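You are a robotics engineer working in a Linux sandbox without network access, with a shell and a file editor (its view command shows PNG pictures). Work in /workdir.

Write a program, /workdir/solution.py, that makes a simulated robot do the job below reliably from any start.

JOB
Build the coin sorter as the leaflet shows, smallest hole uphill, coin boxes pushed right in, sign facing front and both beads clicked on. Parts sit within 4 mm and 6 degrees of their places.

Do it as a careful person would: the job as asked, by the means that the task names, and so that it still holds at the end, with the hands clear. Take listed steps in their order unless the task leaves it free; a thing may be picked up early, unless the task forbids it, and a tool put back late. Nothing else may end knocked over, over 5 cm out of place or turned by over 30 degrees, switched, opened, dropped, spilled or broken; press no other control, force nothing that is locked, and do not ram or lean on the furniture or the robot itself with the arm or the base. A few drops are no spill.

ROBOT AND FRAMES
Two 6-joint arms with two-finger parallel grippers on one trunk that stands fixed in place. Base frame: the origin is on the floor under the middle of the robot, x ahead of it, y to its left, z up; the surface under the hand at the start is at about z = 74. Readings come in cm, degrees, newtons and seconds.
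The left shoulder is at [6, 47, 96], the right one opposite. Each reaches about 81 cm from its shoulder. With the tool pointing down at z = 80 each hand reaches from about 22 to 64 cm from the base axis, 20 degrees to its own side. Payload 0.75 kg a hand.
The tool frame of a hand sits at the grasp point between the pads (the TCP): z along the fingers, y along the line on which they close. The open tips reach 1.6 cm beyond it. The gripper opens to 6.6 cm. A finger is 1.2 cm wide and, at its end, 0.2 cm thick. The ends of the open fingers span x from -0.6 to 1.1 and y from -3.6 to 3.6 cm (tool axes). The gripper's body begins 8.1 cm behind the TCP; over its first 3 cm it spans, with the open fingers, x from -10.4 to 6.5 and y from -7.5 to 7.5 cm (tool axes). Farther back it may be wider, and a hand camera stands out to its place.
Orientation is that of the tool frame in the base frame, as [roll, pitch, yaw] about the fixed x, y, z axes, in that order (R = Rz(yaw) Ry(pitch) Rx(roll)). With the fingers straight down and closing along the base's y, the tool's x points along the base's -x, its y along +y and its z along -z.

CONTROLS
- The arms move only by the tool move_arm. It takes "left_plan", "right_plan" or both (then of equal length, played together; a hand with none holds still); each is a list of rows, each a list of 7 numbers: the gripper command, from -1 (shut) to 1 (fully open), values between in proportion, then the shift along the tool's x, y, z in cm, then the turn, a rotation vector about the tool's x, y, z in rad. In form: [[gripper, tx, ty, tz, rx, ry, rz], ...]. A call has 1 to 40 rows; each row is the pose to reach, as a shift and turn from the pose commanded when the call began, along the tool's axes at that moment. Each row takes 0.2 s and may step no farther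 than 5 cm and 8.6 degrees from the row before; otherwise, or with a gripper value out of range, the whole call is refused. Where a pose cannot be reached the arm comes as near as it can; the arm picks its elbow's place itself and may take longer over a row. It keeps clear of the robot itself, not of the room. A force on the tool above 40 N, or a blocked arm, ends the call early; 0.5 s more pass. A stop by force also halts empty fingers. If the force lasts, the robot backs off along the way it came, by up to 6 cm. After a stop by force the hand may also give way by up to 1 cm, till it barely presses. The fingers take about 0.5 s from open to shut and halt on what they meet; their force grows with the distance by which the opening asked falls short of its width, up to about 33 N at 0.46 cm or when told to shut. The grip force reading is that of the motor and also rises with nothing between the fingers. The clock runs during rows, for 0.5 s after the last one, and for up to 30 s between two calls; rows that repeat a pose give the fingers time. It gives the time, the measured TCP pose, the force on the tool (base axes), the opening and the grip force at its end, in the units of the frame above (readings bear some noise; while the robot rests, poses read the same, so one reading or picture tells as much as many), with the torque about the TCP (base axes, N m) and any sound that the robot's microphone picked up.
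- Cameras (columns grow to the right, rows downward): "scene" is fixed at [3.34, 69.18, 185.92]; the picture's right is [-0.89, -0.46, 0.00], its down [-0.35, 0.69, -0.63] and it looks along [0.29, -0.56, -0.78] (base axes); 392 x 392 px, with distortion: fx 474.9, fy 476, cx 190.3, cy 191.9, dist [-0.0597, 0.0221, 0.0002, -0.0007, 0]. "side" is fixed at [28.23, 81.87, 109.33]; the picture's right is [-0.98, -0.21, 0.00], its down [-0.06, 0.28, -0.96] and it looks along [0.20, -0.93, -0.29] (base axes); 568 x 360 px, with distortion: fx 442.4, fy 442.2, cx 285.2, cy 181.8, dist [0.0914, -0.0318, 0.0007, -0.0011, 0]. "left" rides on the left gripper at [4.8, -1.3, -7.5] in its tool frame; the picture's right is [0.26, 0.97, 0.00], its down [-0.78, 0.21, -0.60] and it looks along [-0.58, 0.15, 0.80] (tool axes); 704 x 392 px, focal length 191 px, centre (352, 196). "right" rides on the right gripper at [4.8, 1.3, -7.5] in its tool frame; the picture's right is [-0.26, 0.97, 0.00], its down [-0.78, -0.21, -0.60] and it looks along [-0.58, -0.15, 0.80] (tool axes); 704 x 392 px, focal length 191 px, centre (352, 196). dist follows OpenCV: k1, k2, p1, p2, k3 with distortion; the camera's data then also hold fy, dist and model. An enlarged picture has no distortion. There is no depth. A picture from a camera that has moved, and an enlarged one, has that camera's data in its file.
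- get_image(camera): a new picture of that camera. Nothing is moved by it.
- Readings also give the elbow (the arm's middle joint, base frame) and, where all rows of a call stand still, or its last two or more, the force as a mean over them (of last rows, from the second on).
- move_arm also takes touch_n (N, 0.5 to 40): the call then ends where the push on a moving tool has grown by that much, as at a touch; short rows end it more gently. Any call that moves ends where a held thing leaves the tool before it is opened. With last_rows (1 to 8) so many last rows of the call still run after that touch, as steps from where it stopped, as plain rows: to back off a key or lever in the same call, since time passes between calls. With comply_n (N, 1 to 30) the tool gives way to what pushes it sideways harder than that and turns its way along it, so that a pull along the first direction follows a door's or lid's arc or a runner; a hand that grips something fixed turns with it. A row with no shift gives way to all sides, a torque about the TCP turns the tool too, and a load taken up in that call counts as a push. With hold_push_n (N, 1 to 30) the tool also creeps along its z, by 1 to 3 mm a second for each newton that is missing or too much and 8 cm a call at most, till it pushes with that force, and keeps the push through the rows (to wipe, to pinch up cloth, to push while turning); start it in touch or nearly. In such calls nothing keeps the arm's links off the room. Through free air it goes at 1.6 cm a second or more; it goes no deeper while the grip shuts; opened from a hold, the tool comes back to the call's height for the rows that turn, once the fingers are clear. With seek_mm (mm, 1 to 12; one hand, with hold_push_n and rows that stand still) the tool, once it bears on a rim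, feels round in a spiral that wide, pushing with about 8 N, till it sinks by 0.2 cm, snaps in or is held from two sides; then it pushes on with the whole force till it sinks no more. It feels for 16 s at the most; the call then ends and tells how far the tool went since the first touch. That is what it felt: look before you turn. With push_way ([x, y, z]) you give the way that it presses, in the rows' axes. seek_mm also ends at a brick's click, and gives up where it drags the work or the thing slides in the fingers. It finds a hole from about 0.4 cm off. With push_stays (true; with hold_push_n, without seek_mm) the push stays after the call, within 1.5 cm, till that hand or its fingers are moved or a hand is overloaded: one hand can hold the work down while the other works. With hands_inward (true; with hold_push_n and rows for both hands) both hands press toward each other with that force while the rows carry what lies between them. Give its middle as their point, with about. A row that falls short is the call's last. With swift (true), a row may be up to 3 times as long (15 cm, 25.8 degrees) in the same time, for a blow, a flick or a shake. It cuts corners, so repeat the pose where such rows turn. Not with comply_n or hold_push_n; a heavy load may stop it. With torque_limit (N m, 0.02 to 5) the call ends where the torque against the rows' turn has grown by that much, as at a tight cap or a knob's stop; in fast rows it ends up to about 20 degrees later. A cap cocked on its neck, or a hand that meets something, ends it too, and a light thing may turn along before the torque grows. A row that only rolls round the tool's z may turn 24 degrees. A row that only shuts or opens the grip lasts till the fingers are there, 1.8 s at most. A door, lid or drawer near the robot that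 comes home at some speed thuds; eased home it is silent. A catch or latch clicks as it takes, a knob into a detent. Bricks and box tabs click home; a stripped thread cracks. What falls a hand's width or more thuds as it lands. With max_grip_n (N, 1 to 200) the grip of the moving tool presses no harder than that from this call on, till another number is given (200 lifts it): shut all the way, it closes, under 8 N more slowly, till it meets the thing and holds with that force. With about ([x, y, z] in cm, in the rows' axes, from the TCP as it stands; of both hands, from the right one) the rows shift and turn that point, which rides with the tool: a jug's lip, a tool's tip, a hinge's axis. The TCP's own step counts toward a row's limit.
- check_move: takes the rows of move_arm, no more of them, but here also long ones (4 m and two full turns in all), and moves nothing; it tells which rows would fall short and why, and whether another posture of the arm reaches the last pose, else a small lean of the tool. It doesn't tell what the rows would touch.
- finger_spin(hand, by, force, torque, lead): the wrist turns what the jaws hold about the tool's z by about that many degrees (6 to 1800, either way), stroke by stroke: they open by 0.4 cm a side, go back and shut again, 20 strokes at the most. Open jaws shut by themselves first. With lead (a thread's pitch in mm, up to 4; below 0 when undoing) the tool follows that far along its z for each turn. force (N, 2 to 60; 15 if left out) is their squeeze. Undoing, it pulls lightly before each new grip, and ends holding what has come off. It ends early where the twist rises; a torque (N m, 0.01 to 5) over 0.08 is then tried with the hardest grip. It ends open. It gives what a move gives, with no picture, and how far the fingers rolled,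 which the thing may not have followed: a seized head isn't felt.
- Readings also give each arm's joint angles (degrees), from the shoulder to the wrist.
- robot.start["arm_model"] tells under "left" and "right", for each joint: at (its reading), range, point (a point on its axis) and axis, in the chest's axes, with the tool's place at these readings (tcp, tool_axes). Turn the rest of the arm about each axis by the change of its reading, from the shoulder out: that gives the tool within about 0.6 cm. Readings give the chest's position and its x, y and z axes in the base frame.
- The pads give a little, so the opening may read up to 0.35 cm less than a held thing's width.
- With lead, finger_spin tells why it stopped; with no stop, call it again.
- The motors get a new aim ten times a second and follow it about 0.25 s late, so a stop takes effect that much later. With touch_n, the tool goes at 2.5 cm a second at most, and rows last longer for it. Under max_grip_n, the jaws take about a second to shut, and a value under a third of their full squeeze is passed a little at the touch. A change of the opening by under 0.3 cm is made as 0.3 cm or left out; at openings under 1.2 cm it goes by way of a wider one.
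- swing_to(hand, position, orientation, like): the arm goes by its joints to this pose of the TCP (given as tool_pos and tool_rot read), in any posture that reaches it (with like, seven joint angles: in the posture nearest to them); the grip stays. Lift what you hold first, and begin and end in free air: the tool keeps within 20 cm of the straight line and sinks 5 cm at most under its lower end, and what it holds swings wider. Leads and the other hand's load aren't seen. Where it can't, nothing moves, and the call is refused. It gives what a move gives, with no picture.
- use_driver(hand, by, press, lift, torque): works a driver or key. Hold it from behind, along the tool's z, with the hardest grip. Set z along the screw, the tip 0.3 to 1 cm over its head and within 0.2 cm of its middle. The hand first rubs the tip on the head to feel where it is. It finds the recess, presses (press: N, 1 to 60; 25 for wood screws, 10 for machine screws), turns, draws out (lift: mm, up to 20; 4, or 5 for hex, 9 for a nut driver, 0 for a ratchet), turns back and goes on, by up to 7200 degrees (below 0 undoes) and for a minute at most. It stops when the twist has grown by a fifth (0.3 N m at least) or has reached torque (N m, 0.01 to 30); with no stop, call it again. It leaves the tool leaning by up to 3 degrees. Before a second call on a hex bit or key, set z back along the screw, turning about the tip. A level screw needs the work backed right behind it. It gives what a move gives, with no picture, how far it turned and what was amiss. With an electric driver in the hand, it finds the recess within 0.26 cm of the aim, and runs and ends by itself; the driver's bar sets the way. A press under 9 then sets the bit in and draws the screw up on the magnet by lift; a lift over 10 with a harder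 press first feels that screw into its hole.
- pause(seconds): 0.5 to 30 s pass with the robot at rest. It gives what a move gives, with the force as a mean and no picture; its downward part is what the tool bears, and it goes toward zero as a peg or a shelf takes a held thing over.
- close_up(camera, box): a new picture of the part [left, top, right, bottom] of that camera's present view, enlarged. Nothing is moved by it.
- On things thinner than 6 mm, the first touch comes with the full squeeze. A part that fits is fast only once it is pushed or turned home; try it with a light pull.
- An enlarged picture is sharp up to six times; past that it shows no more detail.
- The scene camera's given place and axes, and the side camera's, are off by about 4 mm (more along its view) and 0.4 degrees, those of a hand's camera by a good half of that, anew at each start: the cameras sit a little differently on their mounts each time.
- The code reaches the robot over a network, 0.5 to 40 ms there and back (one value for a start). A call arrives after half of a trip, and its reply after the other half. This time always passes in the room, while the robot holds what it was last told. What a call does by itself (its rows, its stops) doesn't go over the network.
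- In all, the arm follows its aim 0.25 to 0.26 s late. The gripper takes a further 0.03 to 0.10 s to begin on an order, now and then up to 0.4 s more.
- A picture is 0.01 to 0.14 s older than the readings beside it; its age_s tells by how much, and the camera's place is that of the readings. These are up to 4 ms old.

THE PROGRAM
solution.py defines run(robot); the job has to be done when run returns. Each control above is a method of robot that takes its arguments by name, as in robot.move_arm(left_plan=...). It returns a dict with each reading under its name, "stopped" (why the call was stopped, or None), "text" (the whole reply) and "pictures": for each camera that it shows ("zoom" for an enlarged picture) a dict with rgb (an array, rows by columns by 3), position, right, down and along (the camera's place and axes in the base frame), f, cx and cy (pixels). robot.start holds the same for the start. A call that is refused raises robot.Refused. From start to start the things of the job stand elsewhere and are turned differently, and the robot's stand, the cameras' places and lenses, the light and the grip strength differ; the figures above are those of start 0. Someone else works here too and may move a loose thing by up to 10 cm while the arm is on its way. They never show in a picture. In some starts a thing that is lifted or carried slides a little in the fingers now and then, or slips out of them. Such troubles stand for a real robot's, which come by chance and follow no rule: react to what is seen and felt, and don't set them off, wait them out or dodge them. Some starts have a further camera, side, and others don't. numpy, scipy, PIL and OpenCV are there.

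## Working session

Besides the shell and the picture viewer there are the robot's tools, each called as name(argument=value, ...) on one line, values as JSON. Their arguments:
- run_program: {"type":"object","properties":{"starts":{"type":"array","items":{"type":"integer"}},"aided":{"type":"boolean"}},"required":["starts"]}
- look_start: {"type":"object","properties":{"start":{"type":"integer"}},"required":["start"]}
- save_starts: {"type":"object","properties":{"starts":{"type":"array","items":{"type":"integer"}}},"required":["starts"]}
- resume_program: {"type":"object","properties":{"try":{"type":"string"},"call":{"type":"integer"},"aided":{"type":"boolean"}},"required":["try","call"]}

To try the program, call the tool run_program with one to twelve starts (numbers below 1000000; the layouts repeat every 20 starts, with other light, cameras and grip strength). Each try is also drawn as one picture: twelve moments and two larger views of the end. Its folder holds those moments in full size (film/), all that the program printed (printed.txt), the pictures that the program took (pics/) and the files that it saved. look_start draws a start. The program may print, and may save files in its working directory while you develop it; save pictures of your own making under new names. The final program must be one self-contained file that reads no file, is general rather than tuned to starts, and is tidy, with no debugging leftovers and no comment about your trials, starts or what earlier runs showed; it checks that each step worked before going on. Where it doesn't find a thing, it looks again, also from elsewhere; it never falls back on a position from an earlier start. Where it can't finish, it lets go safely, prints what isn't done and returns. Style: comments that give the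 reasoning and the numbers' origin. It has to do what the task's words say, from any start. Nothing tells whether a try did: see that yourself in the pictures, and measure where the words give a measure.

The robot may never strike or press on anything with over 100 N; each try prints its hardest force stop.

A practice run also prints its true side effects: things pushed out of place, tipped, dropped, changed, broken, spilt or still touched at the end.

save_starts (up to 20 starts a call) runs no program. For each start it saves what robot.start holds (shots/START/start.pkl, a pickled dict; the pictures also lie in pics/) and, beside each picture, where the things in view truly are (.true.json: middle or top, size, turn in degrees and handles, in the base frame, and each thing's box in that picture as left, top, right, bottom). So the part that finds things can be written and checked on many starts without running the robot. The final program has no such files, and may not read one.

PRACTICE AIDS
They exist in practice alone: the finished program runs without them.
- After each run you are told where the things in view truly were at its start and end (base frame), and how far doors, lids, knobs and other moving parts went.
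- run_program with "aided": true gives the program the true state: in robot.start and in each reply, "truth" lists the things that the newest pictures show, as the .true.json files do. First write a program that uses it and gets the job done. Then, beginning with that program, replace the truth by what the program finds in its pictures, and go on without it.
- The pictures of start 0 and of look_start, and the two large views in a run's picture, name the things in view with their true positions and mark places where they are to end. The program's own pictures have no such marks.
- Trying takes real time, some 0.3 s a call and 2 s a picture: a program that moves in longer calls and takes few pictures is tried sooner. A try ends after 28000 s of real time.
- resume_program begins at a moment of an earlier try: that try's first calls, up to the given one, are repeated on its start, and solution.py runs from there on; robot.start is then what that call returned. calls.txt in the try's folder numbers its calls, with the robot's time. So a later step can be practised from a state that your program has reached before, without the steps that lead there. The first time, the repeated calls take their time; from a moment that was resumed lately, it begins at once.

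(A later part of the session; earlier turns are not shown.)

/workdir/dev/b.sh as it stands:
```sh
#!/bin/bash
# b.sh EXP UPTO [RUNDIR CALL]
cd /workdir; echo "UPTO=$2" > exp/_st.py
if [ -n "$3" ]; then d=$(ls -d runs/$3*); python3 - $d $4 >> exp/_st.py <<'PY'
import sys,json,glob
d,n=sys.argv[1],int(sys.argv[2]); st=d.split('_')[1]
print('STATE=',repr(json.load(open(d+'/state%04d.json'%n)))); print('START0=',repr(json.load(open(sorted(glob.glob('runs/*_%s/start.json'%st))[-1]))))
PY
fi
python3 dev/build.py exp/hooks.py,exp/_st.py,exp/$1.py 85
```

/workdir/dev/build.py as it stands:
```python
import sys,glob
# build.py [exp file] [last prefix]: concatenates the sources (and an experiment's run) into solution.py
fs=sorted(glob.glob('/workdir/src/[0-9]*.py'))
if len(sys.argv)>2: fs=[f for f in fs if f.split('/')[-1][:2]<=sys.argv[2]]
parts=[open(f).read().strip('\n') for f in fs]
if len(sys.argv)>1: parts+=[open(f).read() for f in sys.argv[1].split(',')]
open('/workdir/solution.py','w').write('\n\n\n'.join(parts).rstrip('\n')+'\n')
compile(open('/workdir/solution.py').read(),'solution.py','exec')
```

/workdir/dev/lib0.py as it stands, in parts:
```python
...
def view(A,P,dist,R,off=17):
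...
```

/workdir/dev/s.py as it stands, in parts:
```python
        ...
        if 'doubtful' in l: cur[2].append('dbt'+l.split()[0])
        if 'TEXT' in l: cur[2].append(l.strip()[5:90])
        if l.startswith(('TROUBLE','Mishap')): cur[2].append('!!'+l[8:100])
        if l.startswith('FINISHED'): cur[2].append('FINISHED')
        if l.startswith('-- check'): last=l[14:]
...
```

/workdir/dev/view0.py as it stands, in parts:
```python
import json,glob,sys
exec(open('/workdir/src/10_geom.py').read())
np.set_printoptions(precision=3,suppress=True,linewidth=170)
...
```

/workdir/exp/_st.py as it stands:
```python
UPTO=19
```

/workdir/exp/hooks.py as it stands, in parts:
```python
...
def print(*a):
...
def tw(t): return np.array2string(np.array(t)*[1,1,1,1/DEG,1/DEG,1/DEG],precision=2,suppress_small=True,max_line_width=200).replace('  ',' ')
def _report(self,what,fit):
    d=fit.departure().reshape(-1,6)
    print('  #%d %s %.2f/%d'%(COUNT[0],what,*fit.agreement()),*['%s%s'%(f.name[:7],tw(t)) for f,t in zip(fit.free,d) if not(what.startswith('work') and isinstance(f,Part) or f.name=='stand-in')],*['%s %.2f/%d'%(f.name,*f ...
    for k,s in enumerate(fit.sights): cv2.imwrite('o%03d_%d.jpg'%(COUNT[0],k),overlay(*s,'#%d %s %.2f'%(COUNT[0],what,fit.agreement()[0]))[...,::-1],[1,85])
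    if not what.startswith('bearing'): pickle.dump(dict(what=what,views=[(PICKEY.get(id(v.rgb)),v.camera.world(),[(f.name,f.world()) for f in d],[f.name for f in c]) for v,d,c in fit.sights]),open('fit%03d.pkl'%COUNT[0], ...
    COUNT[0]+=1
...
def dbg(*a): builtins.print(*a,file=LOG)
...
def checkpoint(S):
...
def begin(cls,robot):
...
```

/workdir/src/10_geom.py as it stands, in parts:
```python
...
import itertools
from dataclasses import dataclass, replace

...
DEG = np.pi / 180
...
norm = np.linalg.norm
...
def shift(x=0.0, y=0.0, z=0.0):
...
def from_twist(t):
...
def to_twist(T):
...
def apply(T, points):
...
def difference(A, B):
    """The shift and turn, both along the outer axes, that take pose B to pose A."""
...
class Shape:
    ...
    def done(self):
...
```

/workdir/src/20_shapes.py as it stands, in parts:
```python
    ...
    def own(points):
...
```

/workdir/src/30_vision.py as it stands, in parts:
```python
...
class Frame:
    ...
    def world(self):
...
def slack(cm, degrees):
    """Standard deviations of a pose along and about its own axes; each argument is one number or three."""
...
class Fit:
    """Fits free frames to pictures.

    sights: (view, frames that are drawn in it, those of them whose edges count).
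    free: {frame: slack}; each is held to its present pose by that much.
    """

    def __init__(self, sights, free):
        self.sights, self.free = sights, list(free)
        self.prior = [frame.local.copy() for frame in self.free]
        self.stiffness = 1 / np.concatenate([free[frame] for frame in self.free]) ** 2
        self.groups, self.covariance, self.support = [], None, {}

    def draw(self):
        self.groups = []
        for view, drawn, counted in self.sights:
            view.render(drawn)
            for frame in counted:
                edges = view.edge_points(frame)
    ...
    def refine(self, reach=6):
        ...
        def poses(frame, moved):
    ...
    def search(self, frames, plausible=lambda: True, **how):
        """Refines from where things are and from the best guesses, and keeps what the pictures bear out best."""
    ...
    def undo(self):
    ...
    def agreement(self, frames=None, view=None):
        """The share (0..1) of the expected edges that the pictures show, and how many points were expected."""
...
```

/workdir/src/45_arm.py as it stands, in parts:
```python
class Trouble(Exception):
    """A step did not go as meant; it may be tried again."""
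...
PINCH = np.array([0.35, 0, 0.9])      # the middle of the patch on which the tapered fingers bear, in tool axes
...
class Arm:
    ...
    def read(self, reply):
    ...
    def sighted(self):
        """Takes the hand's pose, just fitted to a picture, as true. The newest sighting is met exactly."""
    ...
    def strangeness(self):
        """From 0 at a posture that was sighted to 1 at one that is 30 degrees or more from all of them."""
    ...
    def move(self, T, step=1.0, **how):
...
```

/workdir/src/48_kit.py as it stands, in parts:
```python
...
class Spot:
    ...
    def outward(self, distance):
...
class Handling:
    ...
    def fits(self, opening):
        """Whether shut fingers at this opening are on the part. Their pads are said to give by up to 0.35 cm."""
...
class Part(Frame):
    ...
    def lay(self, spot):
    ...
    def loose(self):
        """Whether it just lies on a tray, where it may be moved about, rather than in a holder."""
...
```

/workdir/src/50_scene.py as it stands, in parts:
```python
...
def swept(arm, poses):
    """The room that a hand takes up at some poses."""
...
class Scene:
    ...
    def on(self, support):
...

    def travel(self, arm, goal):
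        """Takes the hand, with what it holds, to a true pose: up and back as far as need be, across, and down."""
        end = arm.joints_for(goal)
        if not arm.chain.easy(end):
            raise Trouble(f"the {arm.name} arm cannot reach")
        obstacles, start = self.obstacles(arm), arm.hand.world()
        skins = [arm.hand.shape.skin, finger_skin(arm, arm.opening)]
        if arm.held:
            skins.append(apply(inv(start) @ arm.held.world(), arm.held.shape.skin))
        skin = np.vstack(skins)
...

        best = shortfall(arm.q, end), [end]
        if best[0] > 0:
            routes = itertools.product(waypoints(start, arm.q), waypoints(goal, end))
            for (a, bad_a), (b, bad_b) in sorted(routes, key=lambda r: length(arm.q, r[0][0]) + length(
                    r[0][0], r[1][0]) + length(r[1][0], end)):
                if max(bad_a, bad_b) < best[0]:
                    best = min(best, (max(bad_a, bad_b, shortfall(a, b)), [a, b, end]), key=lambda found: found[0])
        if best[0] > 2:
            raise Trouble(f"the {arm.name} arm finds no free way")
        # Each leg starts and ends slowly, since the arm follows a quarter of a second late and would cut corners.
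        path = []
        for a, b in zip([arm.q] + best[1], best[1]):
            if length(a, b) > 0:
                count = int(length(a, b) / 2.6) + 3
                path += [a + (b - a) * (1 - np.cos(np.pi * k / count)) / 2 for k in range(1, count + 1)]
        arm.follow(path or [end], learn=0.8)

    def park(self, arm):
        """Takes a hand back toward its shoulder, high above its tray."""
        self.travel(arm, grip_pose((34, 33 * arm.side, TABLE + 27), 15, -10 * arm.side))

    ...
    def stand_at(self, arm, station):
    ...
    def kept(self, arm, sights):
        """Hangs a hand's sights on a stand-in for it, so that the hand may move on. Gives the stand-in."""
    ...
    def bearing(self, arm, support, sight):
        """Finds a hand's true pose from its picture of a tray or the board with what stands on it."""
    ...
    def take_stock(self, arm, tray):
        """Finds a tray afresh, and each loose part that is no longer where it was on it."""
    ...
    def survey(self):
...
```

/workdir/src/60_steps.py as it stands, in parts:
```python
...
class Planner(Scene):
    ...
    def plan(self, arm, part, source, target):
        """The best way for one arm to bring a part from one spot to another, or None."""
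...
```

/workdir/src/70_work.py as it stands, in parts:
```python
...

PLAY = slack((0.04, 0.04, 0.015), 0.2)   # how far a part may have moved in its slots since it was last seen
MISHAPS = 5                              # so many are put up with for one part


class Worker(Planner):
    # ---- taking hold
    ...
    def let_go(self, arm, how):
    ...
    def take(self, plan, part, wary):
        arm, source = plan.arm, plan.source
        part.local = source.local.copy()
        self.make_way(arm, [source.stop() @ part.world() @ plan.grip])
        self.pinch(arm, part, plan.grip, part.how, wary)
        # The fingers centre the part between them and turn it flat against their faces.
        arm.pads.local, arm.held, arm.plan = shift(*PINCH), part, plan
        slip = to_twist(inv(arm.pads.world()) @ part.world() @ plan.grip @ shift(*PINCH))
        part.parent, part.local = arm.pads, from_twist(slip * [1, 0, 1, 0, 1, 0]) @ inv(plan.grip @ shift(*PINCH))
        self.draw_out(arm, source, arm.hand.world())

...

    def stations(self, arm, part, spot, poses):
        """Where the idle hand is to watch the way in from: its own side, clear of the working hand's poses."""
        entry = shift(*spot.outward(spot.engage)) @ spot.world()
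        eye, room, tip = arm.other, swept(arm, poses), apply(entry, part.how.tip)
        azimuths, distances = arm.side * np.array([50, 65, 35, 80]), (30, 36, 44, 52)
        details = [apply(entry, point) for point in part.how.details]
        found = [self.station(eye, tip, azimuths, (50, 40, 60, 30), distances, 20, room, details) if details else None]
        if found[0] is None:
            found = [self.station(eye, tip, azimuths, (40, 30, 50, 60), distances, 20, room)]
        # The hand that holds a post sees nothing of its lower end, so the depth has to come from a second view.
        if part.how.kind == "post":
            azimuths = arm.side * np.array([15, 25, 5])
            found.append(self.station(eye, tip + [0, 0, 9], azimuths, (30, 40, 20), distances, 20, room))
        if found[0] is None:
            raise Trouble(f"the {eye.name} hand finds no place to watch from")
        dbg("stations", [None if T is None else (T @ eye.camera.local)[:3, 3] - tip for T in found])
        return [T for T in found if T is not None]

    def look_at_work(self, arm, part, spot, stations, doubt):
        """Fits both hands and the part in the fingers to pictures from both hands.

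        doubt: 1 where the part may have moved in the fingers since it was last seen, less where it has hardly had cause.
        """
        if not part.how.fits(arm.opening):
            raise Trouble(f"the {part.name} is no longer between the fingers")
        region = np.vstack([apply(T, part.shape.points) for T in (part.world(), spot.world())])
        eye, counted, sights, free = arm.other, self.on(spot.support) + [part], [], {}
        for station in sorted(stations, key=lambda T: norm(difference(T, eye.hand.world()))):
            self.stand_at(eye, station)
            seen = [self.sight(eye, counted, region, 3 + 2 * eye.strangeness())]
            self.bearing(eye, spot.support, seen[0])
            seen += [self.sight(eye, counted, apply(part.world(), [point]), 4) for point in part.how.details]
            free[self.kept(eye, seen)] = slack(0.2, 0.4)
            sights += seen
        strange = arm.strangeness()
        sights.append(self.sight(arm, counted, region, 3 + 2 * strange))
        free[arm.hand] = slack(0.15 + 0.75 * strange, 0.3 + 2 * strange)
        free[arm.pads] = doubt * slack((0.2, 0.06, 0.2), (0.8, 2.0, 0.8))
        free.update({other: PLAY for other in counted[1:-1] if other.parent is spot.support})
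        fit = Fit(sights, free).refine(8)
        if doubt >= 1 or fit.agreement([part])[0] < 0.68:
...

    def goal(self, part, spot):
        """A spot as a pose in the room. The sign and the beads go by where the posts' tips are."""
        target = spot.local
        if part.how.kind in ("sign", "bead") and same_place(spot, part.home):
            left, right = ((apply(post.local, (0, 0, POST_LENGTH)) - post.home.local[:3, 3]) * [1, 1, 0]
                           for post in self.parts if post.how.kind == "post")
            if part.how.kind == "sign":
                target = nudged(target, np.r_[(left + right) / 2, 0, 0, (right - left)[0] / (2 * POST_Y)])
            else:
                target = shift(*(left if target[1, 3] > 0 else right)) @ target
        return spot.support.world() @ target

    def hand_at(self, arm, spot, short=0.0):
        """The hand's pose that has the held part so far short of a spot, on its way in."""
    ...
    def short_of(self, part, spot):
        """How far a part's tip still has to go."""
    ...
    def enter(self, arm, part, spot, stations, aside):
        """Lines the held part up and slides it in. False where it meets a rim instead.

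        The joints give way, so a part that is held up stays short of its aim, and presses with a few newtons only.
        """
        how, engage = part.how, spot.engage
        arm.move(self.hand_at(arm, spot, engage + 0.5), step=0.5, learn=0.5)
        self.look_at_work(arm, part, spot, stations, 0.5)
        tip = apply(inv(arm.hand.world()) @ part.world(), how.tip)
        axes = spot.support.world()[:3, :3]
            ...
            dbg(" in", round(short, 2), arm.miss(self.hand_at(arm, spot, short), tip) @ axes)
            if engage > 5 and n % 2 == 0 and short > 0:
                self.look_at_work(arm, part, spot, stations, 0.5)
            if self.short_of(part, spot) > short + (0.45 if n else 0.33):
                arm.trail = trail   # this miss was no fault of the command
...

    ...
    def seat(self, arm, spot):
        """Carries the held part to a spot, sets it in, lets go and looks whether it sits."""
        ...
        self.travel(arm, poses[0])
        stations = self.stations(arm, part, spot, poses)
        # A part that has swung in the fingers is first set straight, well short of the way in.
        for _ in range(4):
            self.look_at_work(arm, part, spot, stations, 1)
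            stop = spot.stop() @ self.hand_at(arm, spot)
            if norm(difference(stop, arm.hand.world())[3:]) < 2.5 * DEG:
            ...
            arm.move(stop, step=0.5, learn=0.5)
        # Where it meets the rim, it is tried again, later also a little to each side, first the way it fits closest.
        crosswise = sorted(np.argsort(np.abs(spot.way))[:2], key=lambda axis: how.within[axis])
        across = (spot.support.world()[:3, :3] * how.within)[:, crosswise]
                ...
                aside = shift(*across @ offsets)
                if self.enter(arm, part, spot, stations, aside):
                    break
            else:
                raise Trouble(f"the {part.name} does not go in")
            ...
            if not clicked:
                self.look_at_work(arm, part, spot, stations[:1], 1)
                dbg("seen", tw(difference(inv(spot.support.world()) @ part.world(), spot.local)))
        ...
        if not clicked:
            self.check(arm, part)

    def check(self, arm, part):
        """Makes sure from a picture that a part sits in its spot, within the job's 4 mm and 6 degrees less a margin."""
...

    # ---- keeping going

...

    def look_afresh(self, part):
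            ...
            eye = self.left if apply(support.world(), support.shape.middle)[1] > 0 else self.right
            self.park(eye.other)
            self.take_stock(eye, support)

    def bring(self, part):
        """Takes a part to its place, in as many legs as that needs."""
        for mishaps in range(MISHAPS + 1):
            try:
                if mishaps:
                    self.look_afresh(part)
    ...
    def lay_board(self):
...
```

View /workdir/pics/b.png

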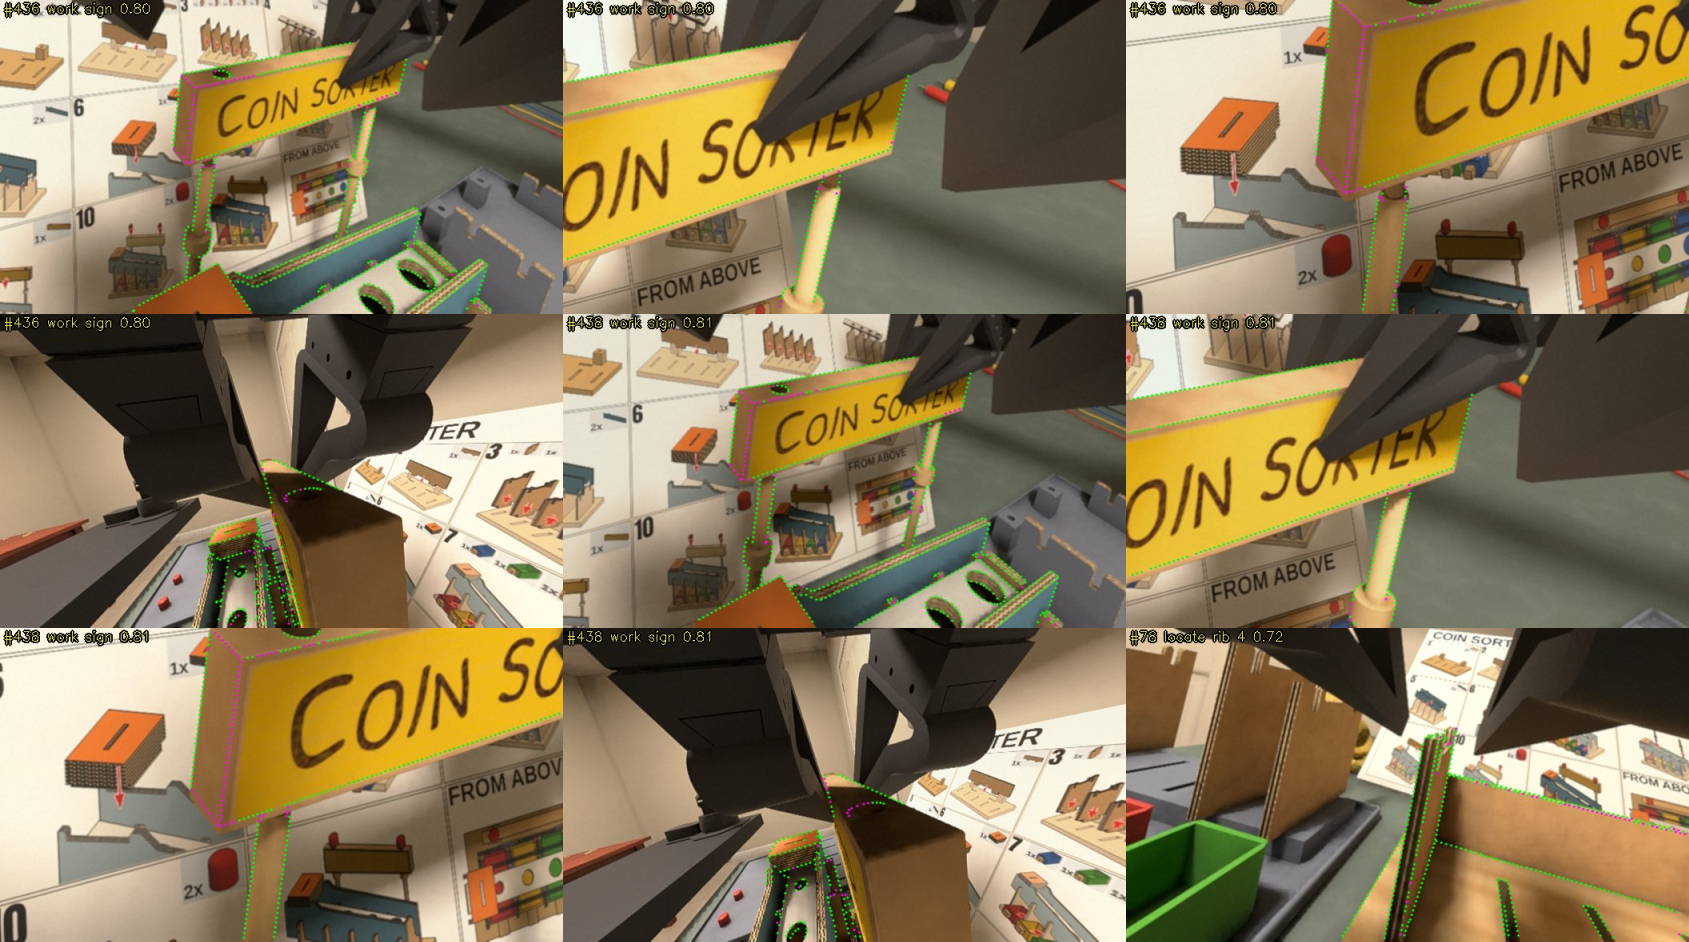

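View /workdir/pics/a.png

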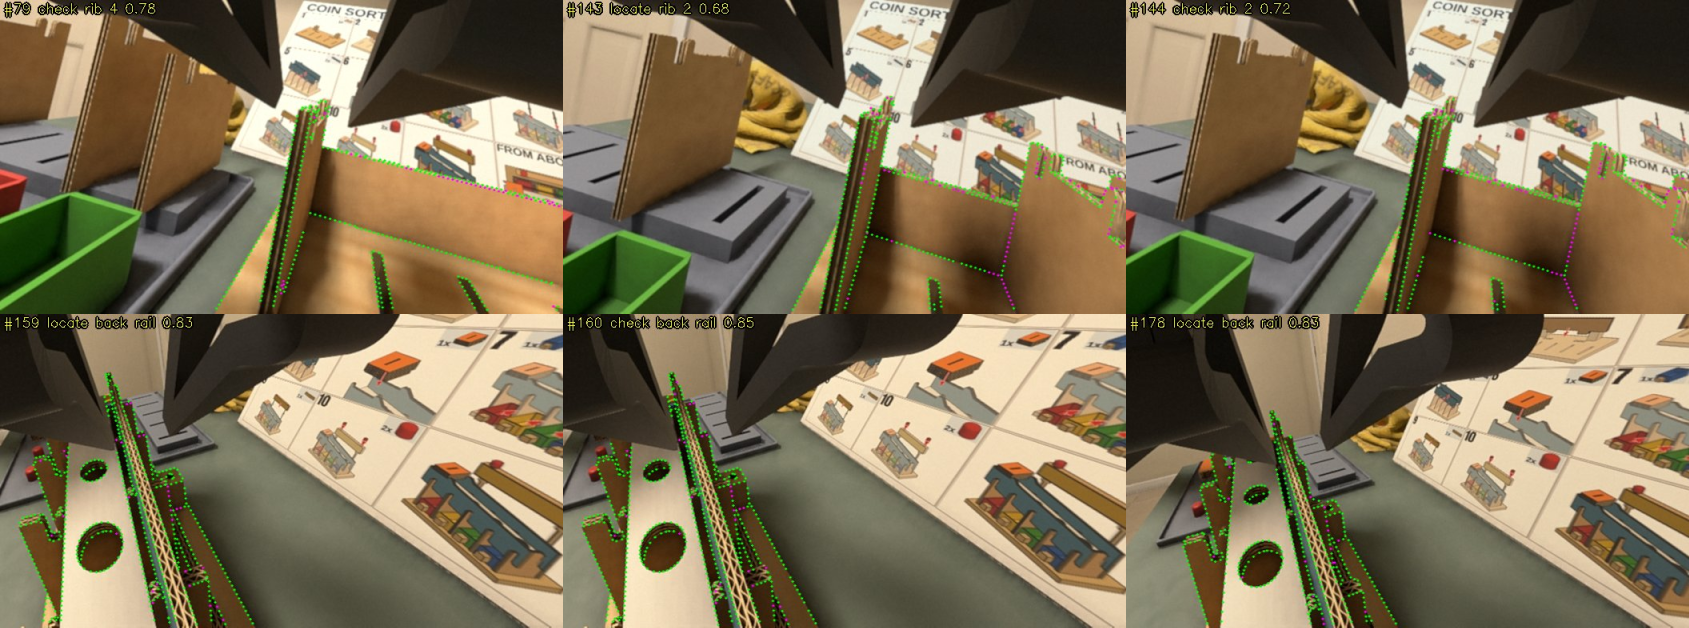

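```bash
cd /workdir; python3 - <<'E'
def sub(f,a,b,n=1):
    s=open(f).read(); assert s.count(a)>=1,(f,a); open(f,'w').write(s.replace(a,b,n))
V='src/30_vision.py'
sub(V,'''    free: {frame: slack}; each is held to its present pose by that much.
    """

    def __init__(self, sights, free):
        self.sights, self.free = sights, list(free)
        self.prior = [frame.local.copy() for frame in self.free]
''','''    free: {frame: slack}; each is held by that much to its present pose, or to the one given in centres.
    """

    def __init__(self, sights, free, centres=None):
        self.sights, self.free = sights, list(free)
        self.prior = [(centres or {}).get(frame, frame.local).copy() for frame in self.free]
''')
S='src/50_scene.py'
sub(S,'''        if best[0] > 2:
            raise Trouble(f"the {arm.name} arm finds no free way")
''','''        if best[0] > 1 and may_ask and not arm.other.held:
            self.park(arm.other, may_ask=False)
            return self.travel(arm, goal, may_ask=False)
        if best[0] > 2:
            raise Trouble(f"the {arm.name} arm finds no free way")
''')
sub(S,'''    def travel(self, arm, goal):
        """Takes the hand, with what it holds, to a true pose: up and back as far as need be, across, and down."""''','''    def travel(self, arm, goal, may_ask=True):
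        """Takes the hand, with what it holds, to a true pose: up and back as far as need be, across, and down.

        may_ask: where the way is tight, the other arm may be parked first.
        """''')
sub(S,'''    def park(self, arm):''','''    def park(self, arm, may_ask=True):''')
sub(S,'''15, -10 * arm.side))''','''15, -10 * arm.side), may_ask)''')
W='src/70_work.py'
s=open(W).read()
a=s.index('    def stations('); b=s.index('    def goal(')
s=s[:a]+'''    def stations(self, arm, part, spot, poses):
        """Where the idle hand is to watch the way in from, clear of the working hand's poses.

        One view tells depth poorly, so a second one is sought that looks from a direction as unlike as may be.
        """
        entry = shift(*spot.outward(spot.engage)) @ spot.world()
        eye, room, tip = arm.other, swept(arm, poses), apply(entry, part.how.tip)
        details, distances = [apply(entry, point) for point in part.how.details], (30, 36, 44, 52)
        for elevations, visible in (((50, 40, 60, 30), details), ((40, 30, 50, 60), ()))[not details:]:
            first = self.station(eye, tip, arm.side * np.array([50, 65, 35, 80]), elevations, distances, 20, room, visible)
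            if first is not None:
                break
        else:
            raise Trouble(f"the {eye.name} hand finds no place to watch from")
        middle = apply(entry, part.shape.middle)
        taken = abs(np.arctan2(*(tip - (first @ eye.camera.local)[:3, 3])[1::-1])) / DEG
        for azimuth in sorted(range(5, 100, 10), key=lambda azimuth: -abs(azimuth - taken))[:6]:
            second = self.station(eye, middle, [arm.side * azimuth], (30, 40, 20, 55), distances, 20, room)
            if second is not None:
                dbg("stations", [(T @ eye.camera.local)[:3, 3] - tip for T in (first, second)])
                return [first, second]
        return [first]

    def watch(self, arm, part, spot, stations):
        """Pictures of a part at its spot: the other hand's from each station, and last this hand's own.

        Gives them with the slack of all frames but the part's.
        """
        region = np.vstack([apply(T, part.shape.points) for T in (part.world(), spot.world())])
        others = [thing for thing in self.on(spot.support) if thing is not part]
        eye, counted, sights, free = arm.other, others + [part], [], {}
        for station in sorted(stations, key=lambda T: norm(difference(T, eye.hand.world()))):
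            self.stand_at(eye, station)
            seen = [self.sight(eye, counted, region, 3 + 2 * eye.strangeness())]
            self.bearing(eye, spot.support, seen[0])
            seen += [self.sight(eye, counted, apply(part.world(), [point]), 4) for point in part.how.details]
            free[self.kept(eye, seen)] = slack(0.2, 0.4)
            sights += seen
        strange = arm.strangeness()
        sights.append(self.sight(arm, counted, region, 3 + 2 * strange))
        free[arm.hand] = slack(0.15 + 0.75 * strange, 0.3 + 2 * strange)
        free.update({other: POST_PLAY if other.how.kind == "post" else PLAY for other in others[1:]})
        return sights, free

    def look_at_work(self, arm, part, spot, stations, doubt):
        """Fits both hands and the part in the fingers to pictures from both hands.

        doubt: 1 where the part may have moved in the fingers since it was last seen, less where it has had little cause.
        """
        if not part.how.fits(arm.opening):
            raise Trouble(f"the {part.name} is no longer between the fingers")
        sights, free = self.watch(arm, part, spot, stations)

        def fit_with(sights, free, slide, swing):
            """A part can slide and swing along the pads, but it stays flat between them."""
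            flat = shift(*PINCH) @ from_twist(to_twist(shift(*-PINCH) @ arm.pads.local) * ALONG_PADS)
            return Fit(sights, {**free, arm.pads: slack((slide, 0.06, slide), (0.7, swing, 0.7))}, {arm.pads: flat})

        fit = fit_with(sights, free, 0.2 * doubt, 2 * doubt).refine(8)
        if doubt >= 1 or fit.agreement([part])[0] < 0.68:
            # The hand may be off, or the part may have moved farther between the fingers, or both.
            fit.undo()
            moved = [(view, drawn, counted if view.camera is arm.camera else [part]) for view, drawn, counted in sights]
            for swing in (7, 20):
                rough = fit_with(moved, {arm.hand: free[arm.hand]}, 0.5, swing)
                for frames in ([arm.hand], [arm.hand, arm.pads], [arm.pads]):
                    rough.search(frames, keep=2)
                self.report("search " + part.name, rough)
                if rough.agreement([part])[0] > 0.6:
                    break
            fit = fit_with(sights, free, 0.2, 2).refine(8)
        self.report("work " + part.name, fit)
        if fit.agreement([part])[0] < 0.5:
            raise Trouble(f"the {part.name} is not seen in the fingers")
        arm.sighted()

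'''+s[b:]
a=s.index('    def check('); b=s.index('    # ---- keeping going')
s=s[:a]+'''    def check(self, arm, part, stations):
        """Makes sure from pictures that a part sits in its spot, within the job's 4 mm and 6 degrees less a margin."""
        sights, free = self.watch(arm, part, part.spot, stations)
        self.bearing(arm, part.spot.support, sights[-1])
        fit = Fit(sights, {**free, part: slack((0.08, 0.08, 0.03), 1.0)}).refine(8)
        self.report("check " + part.name, fit)
        arm.sighted()
        share = fit.agreement([part])[0]
        if share < 0.7:
            elsewhere = Fit([(*sight[:2], [part]) for sight in sights], {part: slack(0.4, 3)}).search([part])
            self.report("elsewhere " + part.name, elsewhere)
            if elsewhere.agreement()[0] < share + 0.15:
                elsewhere.undo()
            share = max(share, elsewhere.agreement()[0])
        off = difference(part.world(), self.goal(part, part.spot))
        off[:3] += np.cross(off[3:], part.world()[:3, :3] @ part.shape.middle)
        dbg("left at", tw(off), share)
        if share < 0.45 or norm(off[:3]) > 0.36 or norm(off[3:]) > 5 * DEG:
            raise Trouble(f"the {part.name} does not sit right")

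'''+s[b:]
s=s.replace("            self.check(arm, part)\n","            self.check(arm, part, watched)\n")
s=s.replace('''        stations = self.stations(arm, part, spot, poses)
        # A part''','''        stations = self.stations(arm, part, spot, poses)
        watched = stations if how.details else stations[:1]
        # A part''')
s=s.replace('''            self.look_at_work(arm, part, spot, stations, 1)
            stop =''','''            self.look_at_work(arm, part, spot, watched, 1)
            stop =''')
s=s.replace('''                if self.enter(arm, part, spot, stations, aside):
                    break
''','''                if self.enter(arm, part, spot, watched, aside):
                    break
                watched = stations
''')
s=s.replace('''        # Where it meets the rim, it is tried again, later also a little to each side, first the way it fits closest.
''','''        # Where it meets the rim, it is tried again with both views, then also a little to each side.
''')
s=s.replace('''self.look_at_work(arm, part, spot, stations[:1], 1)''','''self.look_at_work(arm, part, spot, watched, 1)''')
s=s.replace('''            if engage > 5 and n % 2 == 0 and short > 0:
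                self.look_at_work(arm, part, spot, stations, 0.5)
''','''            if engage > 5 and n % 2 == 0 and short > 0:   # a long way in is watched as it goes
                self.look_at_work(arm, part, spot, stations, 0.5)
''')
s=s.replace('''slip * [1, 0, 1, 0, 1, 0]''','''slip * ALONG_PADS''')
s=s.replace('''PLAY = slack((0.04, 0.04, 0.015), 0.2)   # how far a part may have moved in its slots since it was last seen
MISHAPS = 5                              # so many are put up with for one part
''','''PLAY = slack((0.04, 0.04, 0.015), 0.2)        # how far a part may have moved in its slots since it was last seen
POST_PLAY = slack((0.02, 0.02, 0.015), 0.5)   # a post can lean by a degree in its socket
ALONG_PADS = np.array([1, 0, 1, 0, 1, 0])     # the parts of a twist (tool axes) that shut fingers leave free
MISHAPS = 5                                   # so many are put up with for one part
''')
s=s.replace('''            self.park(eye.other)
            self.take_stock(eye, support)
''','''            self.park(eye.other)
            self.take_stock(eye, support)
            if not part.loose():
                part.lay(part.spot)
                sight = self.sight(eye, [part], apply(part.world(), part.shape.points), 5)
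                fit = Fit([sight], {part: slack(0.3, 2)}).search([part])
                self.report("again " + part.name, fit)
''')
open(W,'w').write(s)
E
dev/b.sh e5 19 028_start9 1073
```

```text
(no output)
```

resume_program(try="028_start9", call=1073)

```text
start 9: the program ran to its end; ended at 2246 s after 242 calls; force stops 0; side effects: none; picture: runs/029_start9/film.png
truly, at the start (base frame, cm): stop wall middle [33.0, -45.7, 77.7], turned -90.0 degrees; upright rib middle [50.9, 8.9, 81.0], turned -88.0 degrees; upright rib middle [50.5, 23.9, 80.5], turned -88.0 degrees; upright rib middle [51.1, 3.9, 80.1], turned -88.0 degrees; upright rib middle [50.8, 13.9, 79.6], turned -88.0 degrees; upright rib middle [50.6, 18.9, 79.6], turned -88.0 degrees; holed ramp middle [27.5, -45.7, 75.6], turned -90.0 degrees; side rail middle [48.4, -45.7, 80.0], turned -90.0 degrees; side rail middle [43.6, -45.7, 80.0], turned -90.0 degrees; coin slot block middle [27.8, 19.1, 75.6], turned 2.0 degrees; coin box middle [38.6, 10.1, 76.1], turned -88.0 degrees; coin box middle [38.2, 23.7, 76.1], turned -88.0 degrees; coin box middle [38.8, 3.3, 76.1], turned -88.0 degrees; coin box middle [38.4, 16.9, 76.1], turned -88.0 degrees; sign post middle [53.5, -40.7, 84.1], turned -90.0 degrees; sign post middle [53.5, -50.7, 84.1], turned -90.0 degrees
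truly, at the end (base frame, cm): stop wall middle [52.7, -15.8, 77.5], turned -91.0 degrees; upright rib middle [47.7, -5.4, 80.8], turned -90.0 degrees; upright rib middle [47.7, -10.6, 80.3], turned -91.0 degrees; upright rib middle [47.7, -15.8, 79.9], turned -91.0 degrees; upright rib middle [47.7, -21.0, 79.4], turned -91.0 degrees; upright rib middle [47.7, -26.3, 79.4], turned -90.0 degrees; holed ramp middle [47.7, -14.3, 85.2], turned -90.0 degrees; side rail middle [44.8, -15.0, 84.9], turned -90.0 degrees; side rail middle [50.6, -15.0, 84.9], turned -90.0 degrees; coin slot block middle [47.8, -5.2, 90.0], turned -90.0 degrees; coin box middle [47.1, -8.1, 77.4], turned -91.0 degrees; coin box middle [47.0, -13.2, 77.4], turned -90.0 degrees; coin box middle [47.0, -18.5, 77.4], turned -91.0 degrees; coin box middle [46.9, -23.6, 77.4], turned -90.0 degrees; sign post middle [54.5, -23.4, 85.4], turned -136.0 degrees; sign post middle [54.6, -8.4, 85.4], turned -60.0 degrees
FINISHED
```

```bash
cd /workdir; python3 dev/s.py 029; grep -v -e bearing -e '^opening' runs/029_start9/log.txt | cut -c1-180 | head -90
```

```text
029_start9 [1311 clock 2233 cpu 76] sigRx2 rigbeaR[1248 [heard: snap]] lefbeaRx2[1307 [heard: snap], FINISHED]
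== sign right lean 45 [ 0.  -2.   2.8] to [ 6.9   0.   13.78]
  #429 locate sign 0.75/515 right h[ 0.  0.05 0.02 0.15 -0.08 0.01] sign[-0.03 -0.04 0.02 -0.01 -0.19 -0.12] sign 0.92/207
  #431 locate sign 0.80/376 right h[ 0.01 0.02 0.02 0.08 0.12 -0.05] sign[ 0.  -0.05 -0.  -0.16 -0.43 -0.11] sign 0.92/201
pinch miss [-0.02  0.01  0.02]
stations [array([-17.44,  18.9 ,  14.69]), array([-4.13, 33.25, 14.26])]
  #434 search sign 0.70/1436 right h[ 0.24 0.04 -0.01 -0.95 -0.49 0.54] pads[ 0.05 -0.  -0.  0.09 0.21 0.24] sign 0.68/1194
  #435 work sign 0.76/3406 right h[-0.04 0.04 -0.03 0.16 0.17 -0.02] pads[ 0.02 -0.01 -0.02 0.34 0.01 0.27] sign 0.71/1218
  #438 work sign 0.78/3619 right h[-0.06 0.01 0.1 -0.01 -0.  -0.37] pads[-0.05 0.  0.04 -0.14 -0.3  0.18] sign 0.74/1222
settled [0.   0.03 0.15]
 in 5.22 [-0.02 -0.    0.04]
  #441 work sign 0.80/3865 right h[-0.1  0.03 -0.02 0.12 0.35 0.14] pads[ 0.01 0.  -0.02 0.18 0.09 0.28] sign 0.78/1238
 in 4.18 [0.09 0.05 0.11]
 in 3.13 [ 0.09 -0.07 -0.04]
  #444 work sign 0.79/4206 right h[ 0.17 -0.05 -0.03 -0.13 -0.26 0.11] pads[-0.03 0.01 0.04 -0.04 -0.02 0.09] sign 0.78/1277
 in 2.09 [-0.03  0.02  0.19]
 in 1.04 [0.07 0.06 0.01]
  #447 work sign 0.79/4702 right h[-0.2  0.14 -0.14 0.61 0.99 -0.21] pads[-0.06 0.03 -0.05 0.33 -0.54 0.13] sign 0.73/1249
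 in 0.0 [0.13 0.06 0.48]
  #450 search sign 0.70/1447 right h[ 0.2  0.01 0.1 -0.37 -1.04 0.04] pads[0.11 0.  0.02 0.13 0.86 0.26] sign 0.67/1227
  #451 work sign 0.80/3613 right h[ 0.12 -0.03 0.04 -0.18 -0.55 -0.11] pads[ 0.06 -0.01 0.01 0.06 0.52 0.52] sign 0.77/1230
settled [-0.06 -0.04  0.04]
 in 5.22 [ 0.04  0.02 -0.24]
  #454 search sign 0.72/1464 right h[-0.27 -0.02 -0.12 0.1  0.94 -0.21] pads[-0.1  0.02 -0.05 0.55 -1.04 0.19] sign 0.70/1202
  #455 work sign 0.79/4013 right h[ 0.09 -0.05 0.04 -0.25 -0.29 0.19] pads[ 0.05 0.01 -0.02 0.41 0.18 0.3 ] sign 0.77/1219
 in 4.18 [-0.02 -0.03 -0.14]
 in 3.13 [-0.01  0.   -0.03]
  #458 work sign 0.78/4243 right h[ 0.18 -0.13 0.04 -0.37 -0.68 0.28] pads[ 0.01 0.02 0.05 0.13 0.27 -0.15] sign 0.76/1308
 in 2.09 [ 0.01 -0.01 -0.06]
 in 1.04 [ 0.01  0.1  -0.08]
  #461 work sign 0.80/4715 right h[-0.2  0.18 -0.09 0.44 0.89 -0.12] pads[-0.07 0.02 0.  0.37 -0.33 0.13] sign 0.75/1251
 in 0.0 [ 0.09 -0.04  0.35]
  #464 search sign 0.79/1448 right h[ 0.1 -0.  0.28 -0.24 -0.81 0.22] pads[ 0.17 -0.04 -0.06 0.25 1.11 -0.3 ] sign 0.79/1187
  #465 work sign 0.81/4847 right h[ 0.01 -0.1 -0.02 -0.39 -0.01 0.06] pads[-0.1  0.03 0.03 0.5  0.12 -0.17] sign 0.82/1199
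seen [-0.06 0.11 0.03 0.28 0.15 -0.32]
  #469 check sign 0.82/5645 right h[-0.02 0.05 -0.03 0.2  0.09 -0.05] stop wa[ 0.02 0.  0.  0.01 0.04 -0. ] rib 5[ 0.  -0.02 -0.  -0.04 0.06 0.02] rib 4[ 0.02 0.  -0.  -0.02 -0.  -
left at [-0.06 0.05 0.07 -0.03 0.34 -0.22] 0.8155961961926177
-- checkpoint 1211 clock 2063 cpu 44
== right bead right lean 50 [0.  0.  1.1] to [ 6.9  -7.5  18.18]
  #471 locate right bead 0.72/319 right h[-0.01 -0.  0.  0.03 0.11 0.01] right b[-0.04 -0.01 -0.04 -0.04 -0.09 0.09] right bead 0.94/48
  #473 locate right bead 0.64/249 right h[ 0.  -0.01 0.01 -0.07 0.  -0.01] right b[ 0.03 -0.02 -0.04 -0.09 0.18 -0.21] right bead 0.91/40
pinch miss [ 0.11 -0.04 -0.07]
stations [array([-25.24,  28.18,  21.69]), array([-4.79, 40.74, 15.7 ])]
  #476 search right bead 0.78/824 right h[ 0.04 -0.17 0.04 -0.03 0.26 0.97] pads[-0.06 -0.07 0.05 -0.08 -1.46 0.14] right bead 0.65/172
  #477 work right bead 0.84/1471 right h[-0.01 0.01 0.  0.01 -0.07 -0.09] pads[ 0.01 -0.04 0.07 0.11 1.06 -0.16] right bead 0.89/173
  #480 work right bead 0.84/1552 right h[-0.02 0.05 0.04 0.1  0.23 0.17] pads[ 0.  -0.03 0.  0.04 0.3 -0.15] right bead 0.74/190
settled [-0.03  0.03  0.01]
 in 0.82 [-0.03  0.04  0.05]
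 in 0.62 [-0.03  0.08  0.06]
press 6 [-0.05 0.07 -0.11 0.7  0.23 -0.41] force [0.4, -0.5, 14.4] 1.67
press 8 [-0.06 0.11 -0.12 0.83 0.24 -0.43] force [-0.7, -1.6, 16.7] 1.67
press 10 [-0.09 0.12 -0.16 0.79 0.64 -0.35] force [-10.0, -2.4, 17.2] 1.67
press 12 [-0.07 0.19 -0.39 0.8  0.87 -0.43] force [-4.3, -1.0, 21.0] 1.67
   TEXT 1248 ['heard: snap']
press 14 [-0.01 0.15 -0.52 0.8  0.63 -0.46] force [2.9, 0.0, 25.1] 1.67
-- checkpoint 1252 clock 2135 cpu 56
== left bead right lean 45 [0.  0.  1.1] to [ 6.9   7.5  18.18]
  #482 locate left bead 0.76/178 right h[-0.  -0.02 -0.02 -0.15 0.18 -0.07] left be[-0.01 -0.01 -0.01 -0.36 0.  0.01] left bead 0.99/52
  #484 locate left bead 0.82/123 right h[ 0.04 -0.06 -0.04 -0.28 -0.02 0.28] left be[-0.01 -0.05 -0.02 -0.15 -0.01 -0.01] left bead 0.98/59
pinch miss [ 0.04 -0.06  0.06]
stations [array([-17.44,  18.9 ,  14.69]), array([-3.64, 27.64, 10.91])]
  #487 search left bead 0.69/356 right h[ 0.06 -0.12 0.01 -0.39 -0.4  0.05] pads[-0.01 -0.05 0.01 -0.14 1.73 0.14] left bead 0.64/232
  #488 work left bead 0.79/1726 right h[ 0.02 0.01 0.  -0.07 -0.2  0. ] pads[ 0.  -0.04 -0.01 -0.06 0.1  0.05] left bead 0.66/230
  #491 search left bead 0.68/378 right h[ 0.01 -0.03 -0.04 0.1 -0.41 0.24] pads[ 0.  -0.04 -0.  -0.03 -1.42 -0.11] left bead 0.62/257
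  #492 work left bead 0.77/1809 right h[-0.11 0.07 -0.03 0.83 0.98 -0.09] pads[-0.04 -0.03 0.07 -0.29 -1.53 0.15] left bead 0.62/258
settled [-0.01 -0.02 -0.01]
 in 0.82 [0.06 0.02 0.52]
  #495 search left bead 0.71/398 right h[ 0.1 -0.02 -0.04 -0.36 -0.66 0.04] pads[ 0.02 -0.03 -0.02 -0.23 1.84 0.24] left bead 0.64/249
  #496 work left bead 0.78/1850 right h[ 0.03 -0.  0.01 -0.17 -0.32 -0.06] pads[ 0.01 -0.03 -0.02 -0.14 0.28 0.13] left bead 0.65/248
settled [-0.05  0.05  0.14]
 in 0.82 [ 0.11  0.09 -0.03]
 in 0.62 [ 0.23 -0.03  0.27]
   TEXT 1307 ['heard: snap']
press 6 [-0.08 -0.08 -0.4  0.16 0.62 -0.45] force [-9.1, -6.0, 11.0] 1.67
-- checkpoint 1311 clock 2233 cpu 76
FINISHED
```

```bash
cd /workdir; python3 - <<'E'
def sub(f,a,b,n=1):
    s=open(f).read(); assert s.count(a)>=1,(f,a); open(f,'w').write(s.replace(a,b,n))
W='src/70_work.py'
sub(W,'''            if engage > 5 and n % 2 == 0 and short > 0:   # a long way in is watched as it goes
                self.look_at_work(arm, part, spot, stations, 0.5)
            if self.short_of(part, spot) > short + (0.45 if n else 0.33):
''','''            allowed = short + (0.45 if n else 0.33)
            # A long way in is watched as it goes. Once in, a part that seems held up is looked at before it is drawn out.
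            if engage > 5 and n % 2 == 0 and short > 0 or n and self.short_of(part, spot) > allowed:
                self.look_at_work(arm, part, spot, stations, 0.5)
            if self.short_of(part, spot) > allowed:
''')
s=open(W).read()
s+='''
    def inspect(self):
        """A last look at the sorter with each hand. A part that both pictures belie is no longer taken for done."""
        shares = {part: [] for part in self.parts}
        for arm in self.arms:
            self.park(arm.other)
            middle = apply(self.board.world(), (0, 0, 8))
            station = self.station(arm, middle, -arm.side * np.array([25, 40]), (25, 35), (36, 42), 20)
            if station is None:
                continue
            self.stand_at(arm, station)
            points = np.vstack([apply(part.world(), part.shape.points) for part in self.parts])
            sight = self.sight(arm, self.on(self.board), points, 3 + 2 * arm.strangeness())
            self.bearing(arm, self.board, sight)
            fit = Fit([sight], {arm.hand: slack(0.2, 0.4), **{part: PLAY for part in self.parts}}).refine()
            self.report("inspect", fit)
            for part in self.parts:
                share, total = fit.agreement([part])
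                shares[part] += [share] * int(total > 25)
        for part in self.parts:
            part.done = max(shares[part], default=1) > 0.4

    def assemble(self):
        for part in self.parts:
            self.bring(part)
        self.inspect()
        # Of all parts, only the boxes can still be got at once the sorter stands.
        for part in self.parts:
            if part.how.kind == "box":
                self.bring(part)

    def put_back(self, arm):
        """Frees a hand after a failure: its part goes back where it came from, or is let go just over that place."""
        part, source = arm.held, arm.plan.source
        with suppress(Trouble):
            self.seat(arm, source)
        if arm.held:
            with suppress(Trouble):
                self.travel(arm, source.stop() @ self.hand_at(arm, source))
                arm.move(self.hand_at(arm, source, source.engage), step=0.5)
            self.let_go(arm, part.how)

    def finish(self):
        for arm in self.arms:
            with suppress(Trouble):
                if arm.held:
                    self.put_back(arm)
        for arm in self.arms:
            with suppress(Trouble):
                self.park(arm)
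        undone = [part.name for part in self.parts if not part.done]
        print("Not done: " + ", ".join(undone) + "." if undone else "The coin sorter is built.")
'''
open(W,'w').write(s)
sub('src/10_geom.py','from dataclasses','from contextlib import suppress\nfrom dataclasses')
E
cat > src/90_run.py <<'E'
def run(robot):
    worker = Worker(robot)
    try:
        worker.survey()
        worker.lay_board()
        worker.assemble()
    except Trouble as trouble:
        print(f"Giving up: {trouble}.")
    worker.finish()
E
cat > exp/e5.py <<'E'
def run(robot):
    S,resumed=begin(Worker,robot)
    try:
        try:
            if not resumed:
                S.survey(); checkpoint(S); S.lay_board(); checkpoint(S)
            S.assemble()
        except Trouble as e: print('TROUBLE',e)
        S.finish()
    except Exception:
        import traceback; t=traceback.format_exc(); dbg(t); print('TROUBLE crash',t.strip().split('\n')[-1])
E
sed -i "s/if l.startswith('FINISHED'): cur\[2\].append('FINISHED')/if l.startswith(('The coin','Not done')): cur[2].append(l[:40])/" dev/s.py
sed -i "s/if 'TEXT' in l: cur/if 'TEXT' in l and 'snap' not in l: cur/" dev/s.py
python3 - <<'E'
f='/workdir/exp/hooks.py'; s=open(f).read()
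s=s.replace("not(what.startswith('work') and isinstance(f,Part) or f.name=='stand-in')","not(what.startswith(('work','check','inspect')) and isinstance(f,Part) and f.name not in what or f.name=='stand-in')")
s=s.replace("(f in fit.free and not what.startswith('work') or","(f in fit.free and not (what.startswith(('work','check')) and f.name not in what) or")
open(f,'w').write(s)
E
dev/b.sh e5 19; du -sh runs; df -h . | tail -1
```

```text
2.0G	runs
/dev/vda        252G  3.5G   78G   5% /
```

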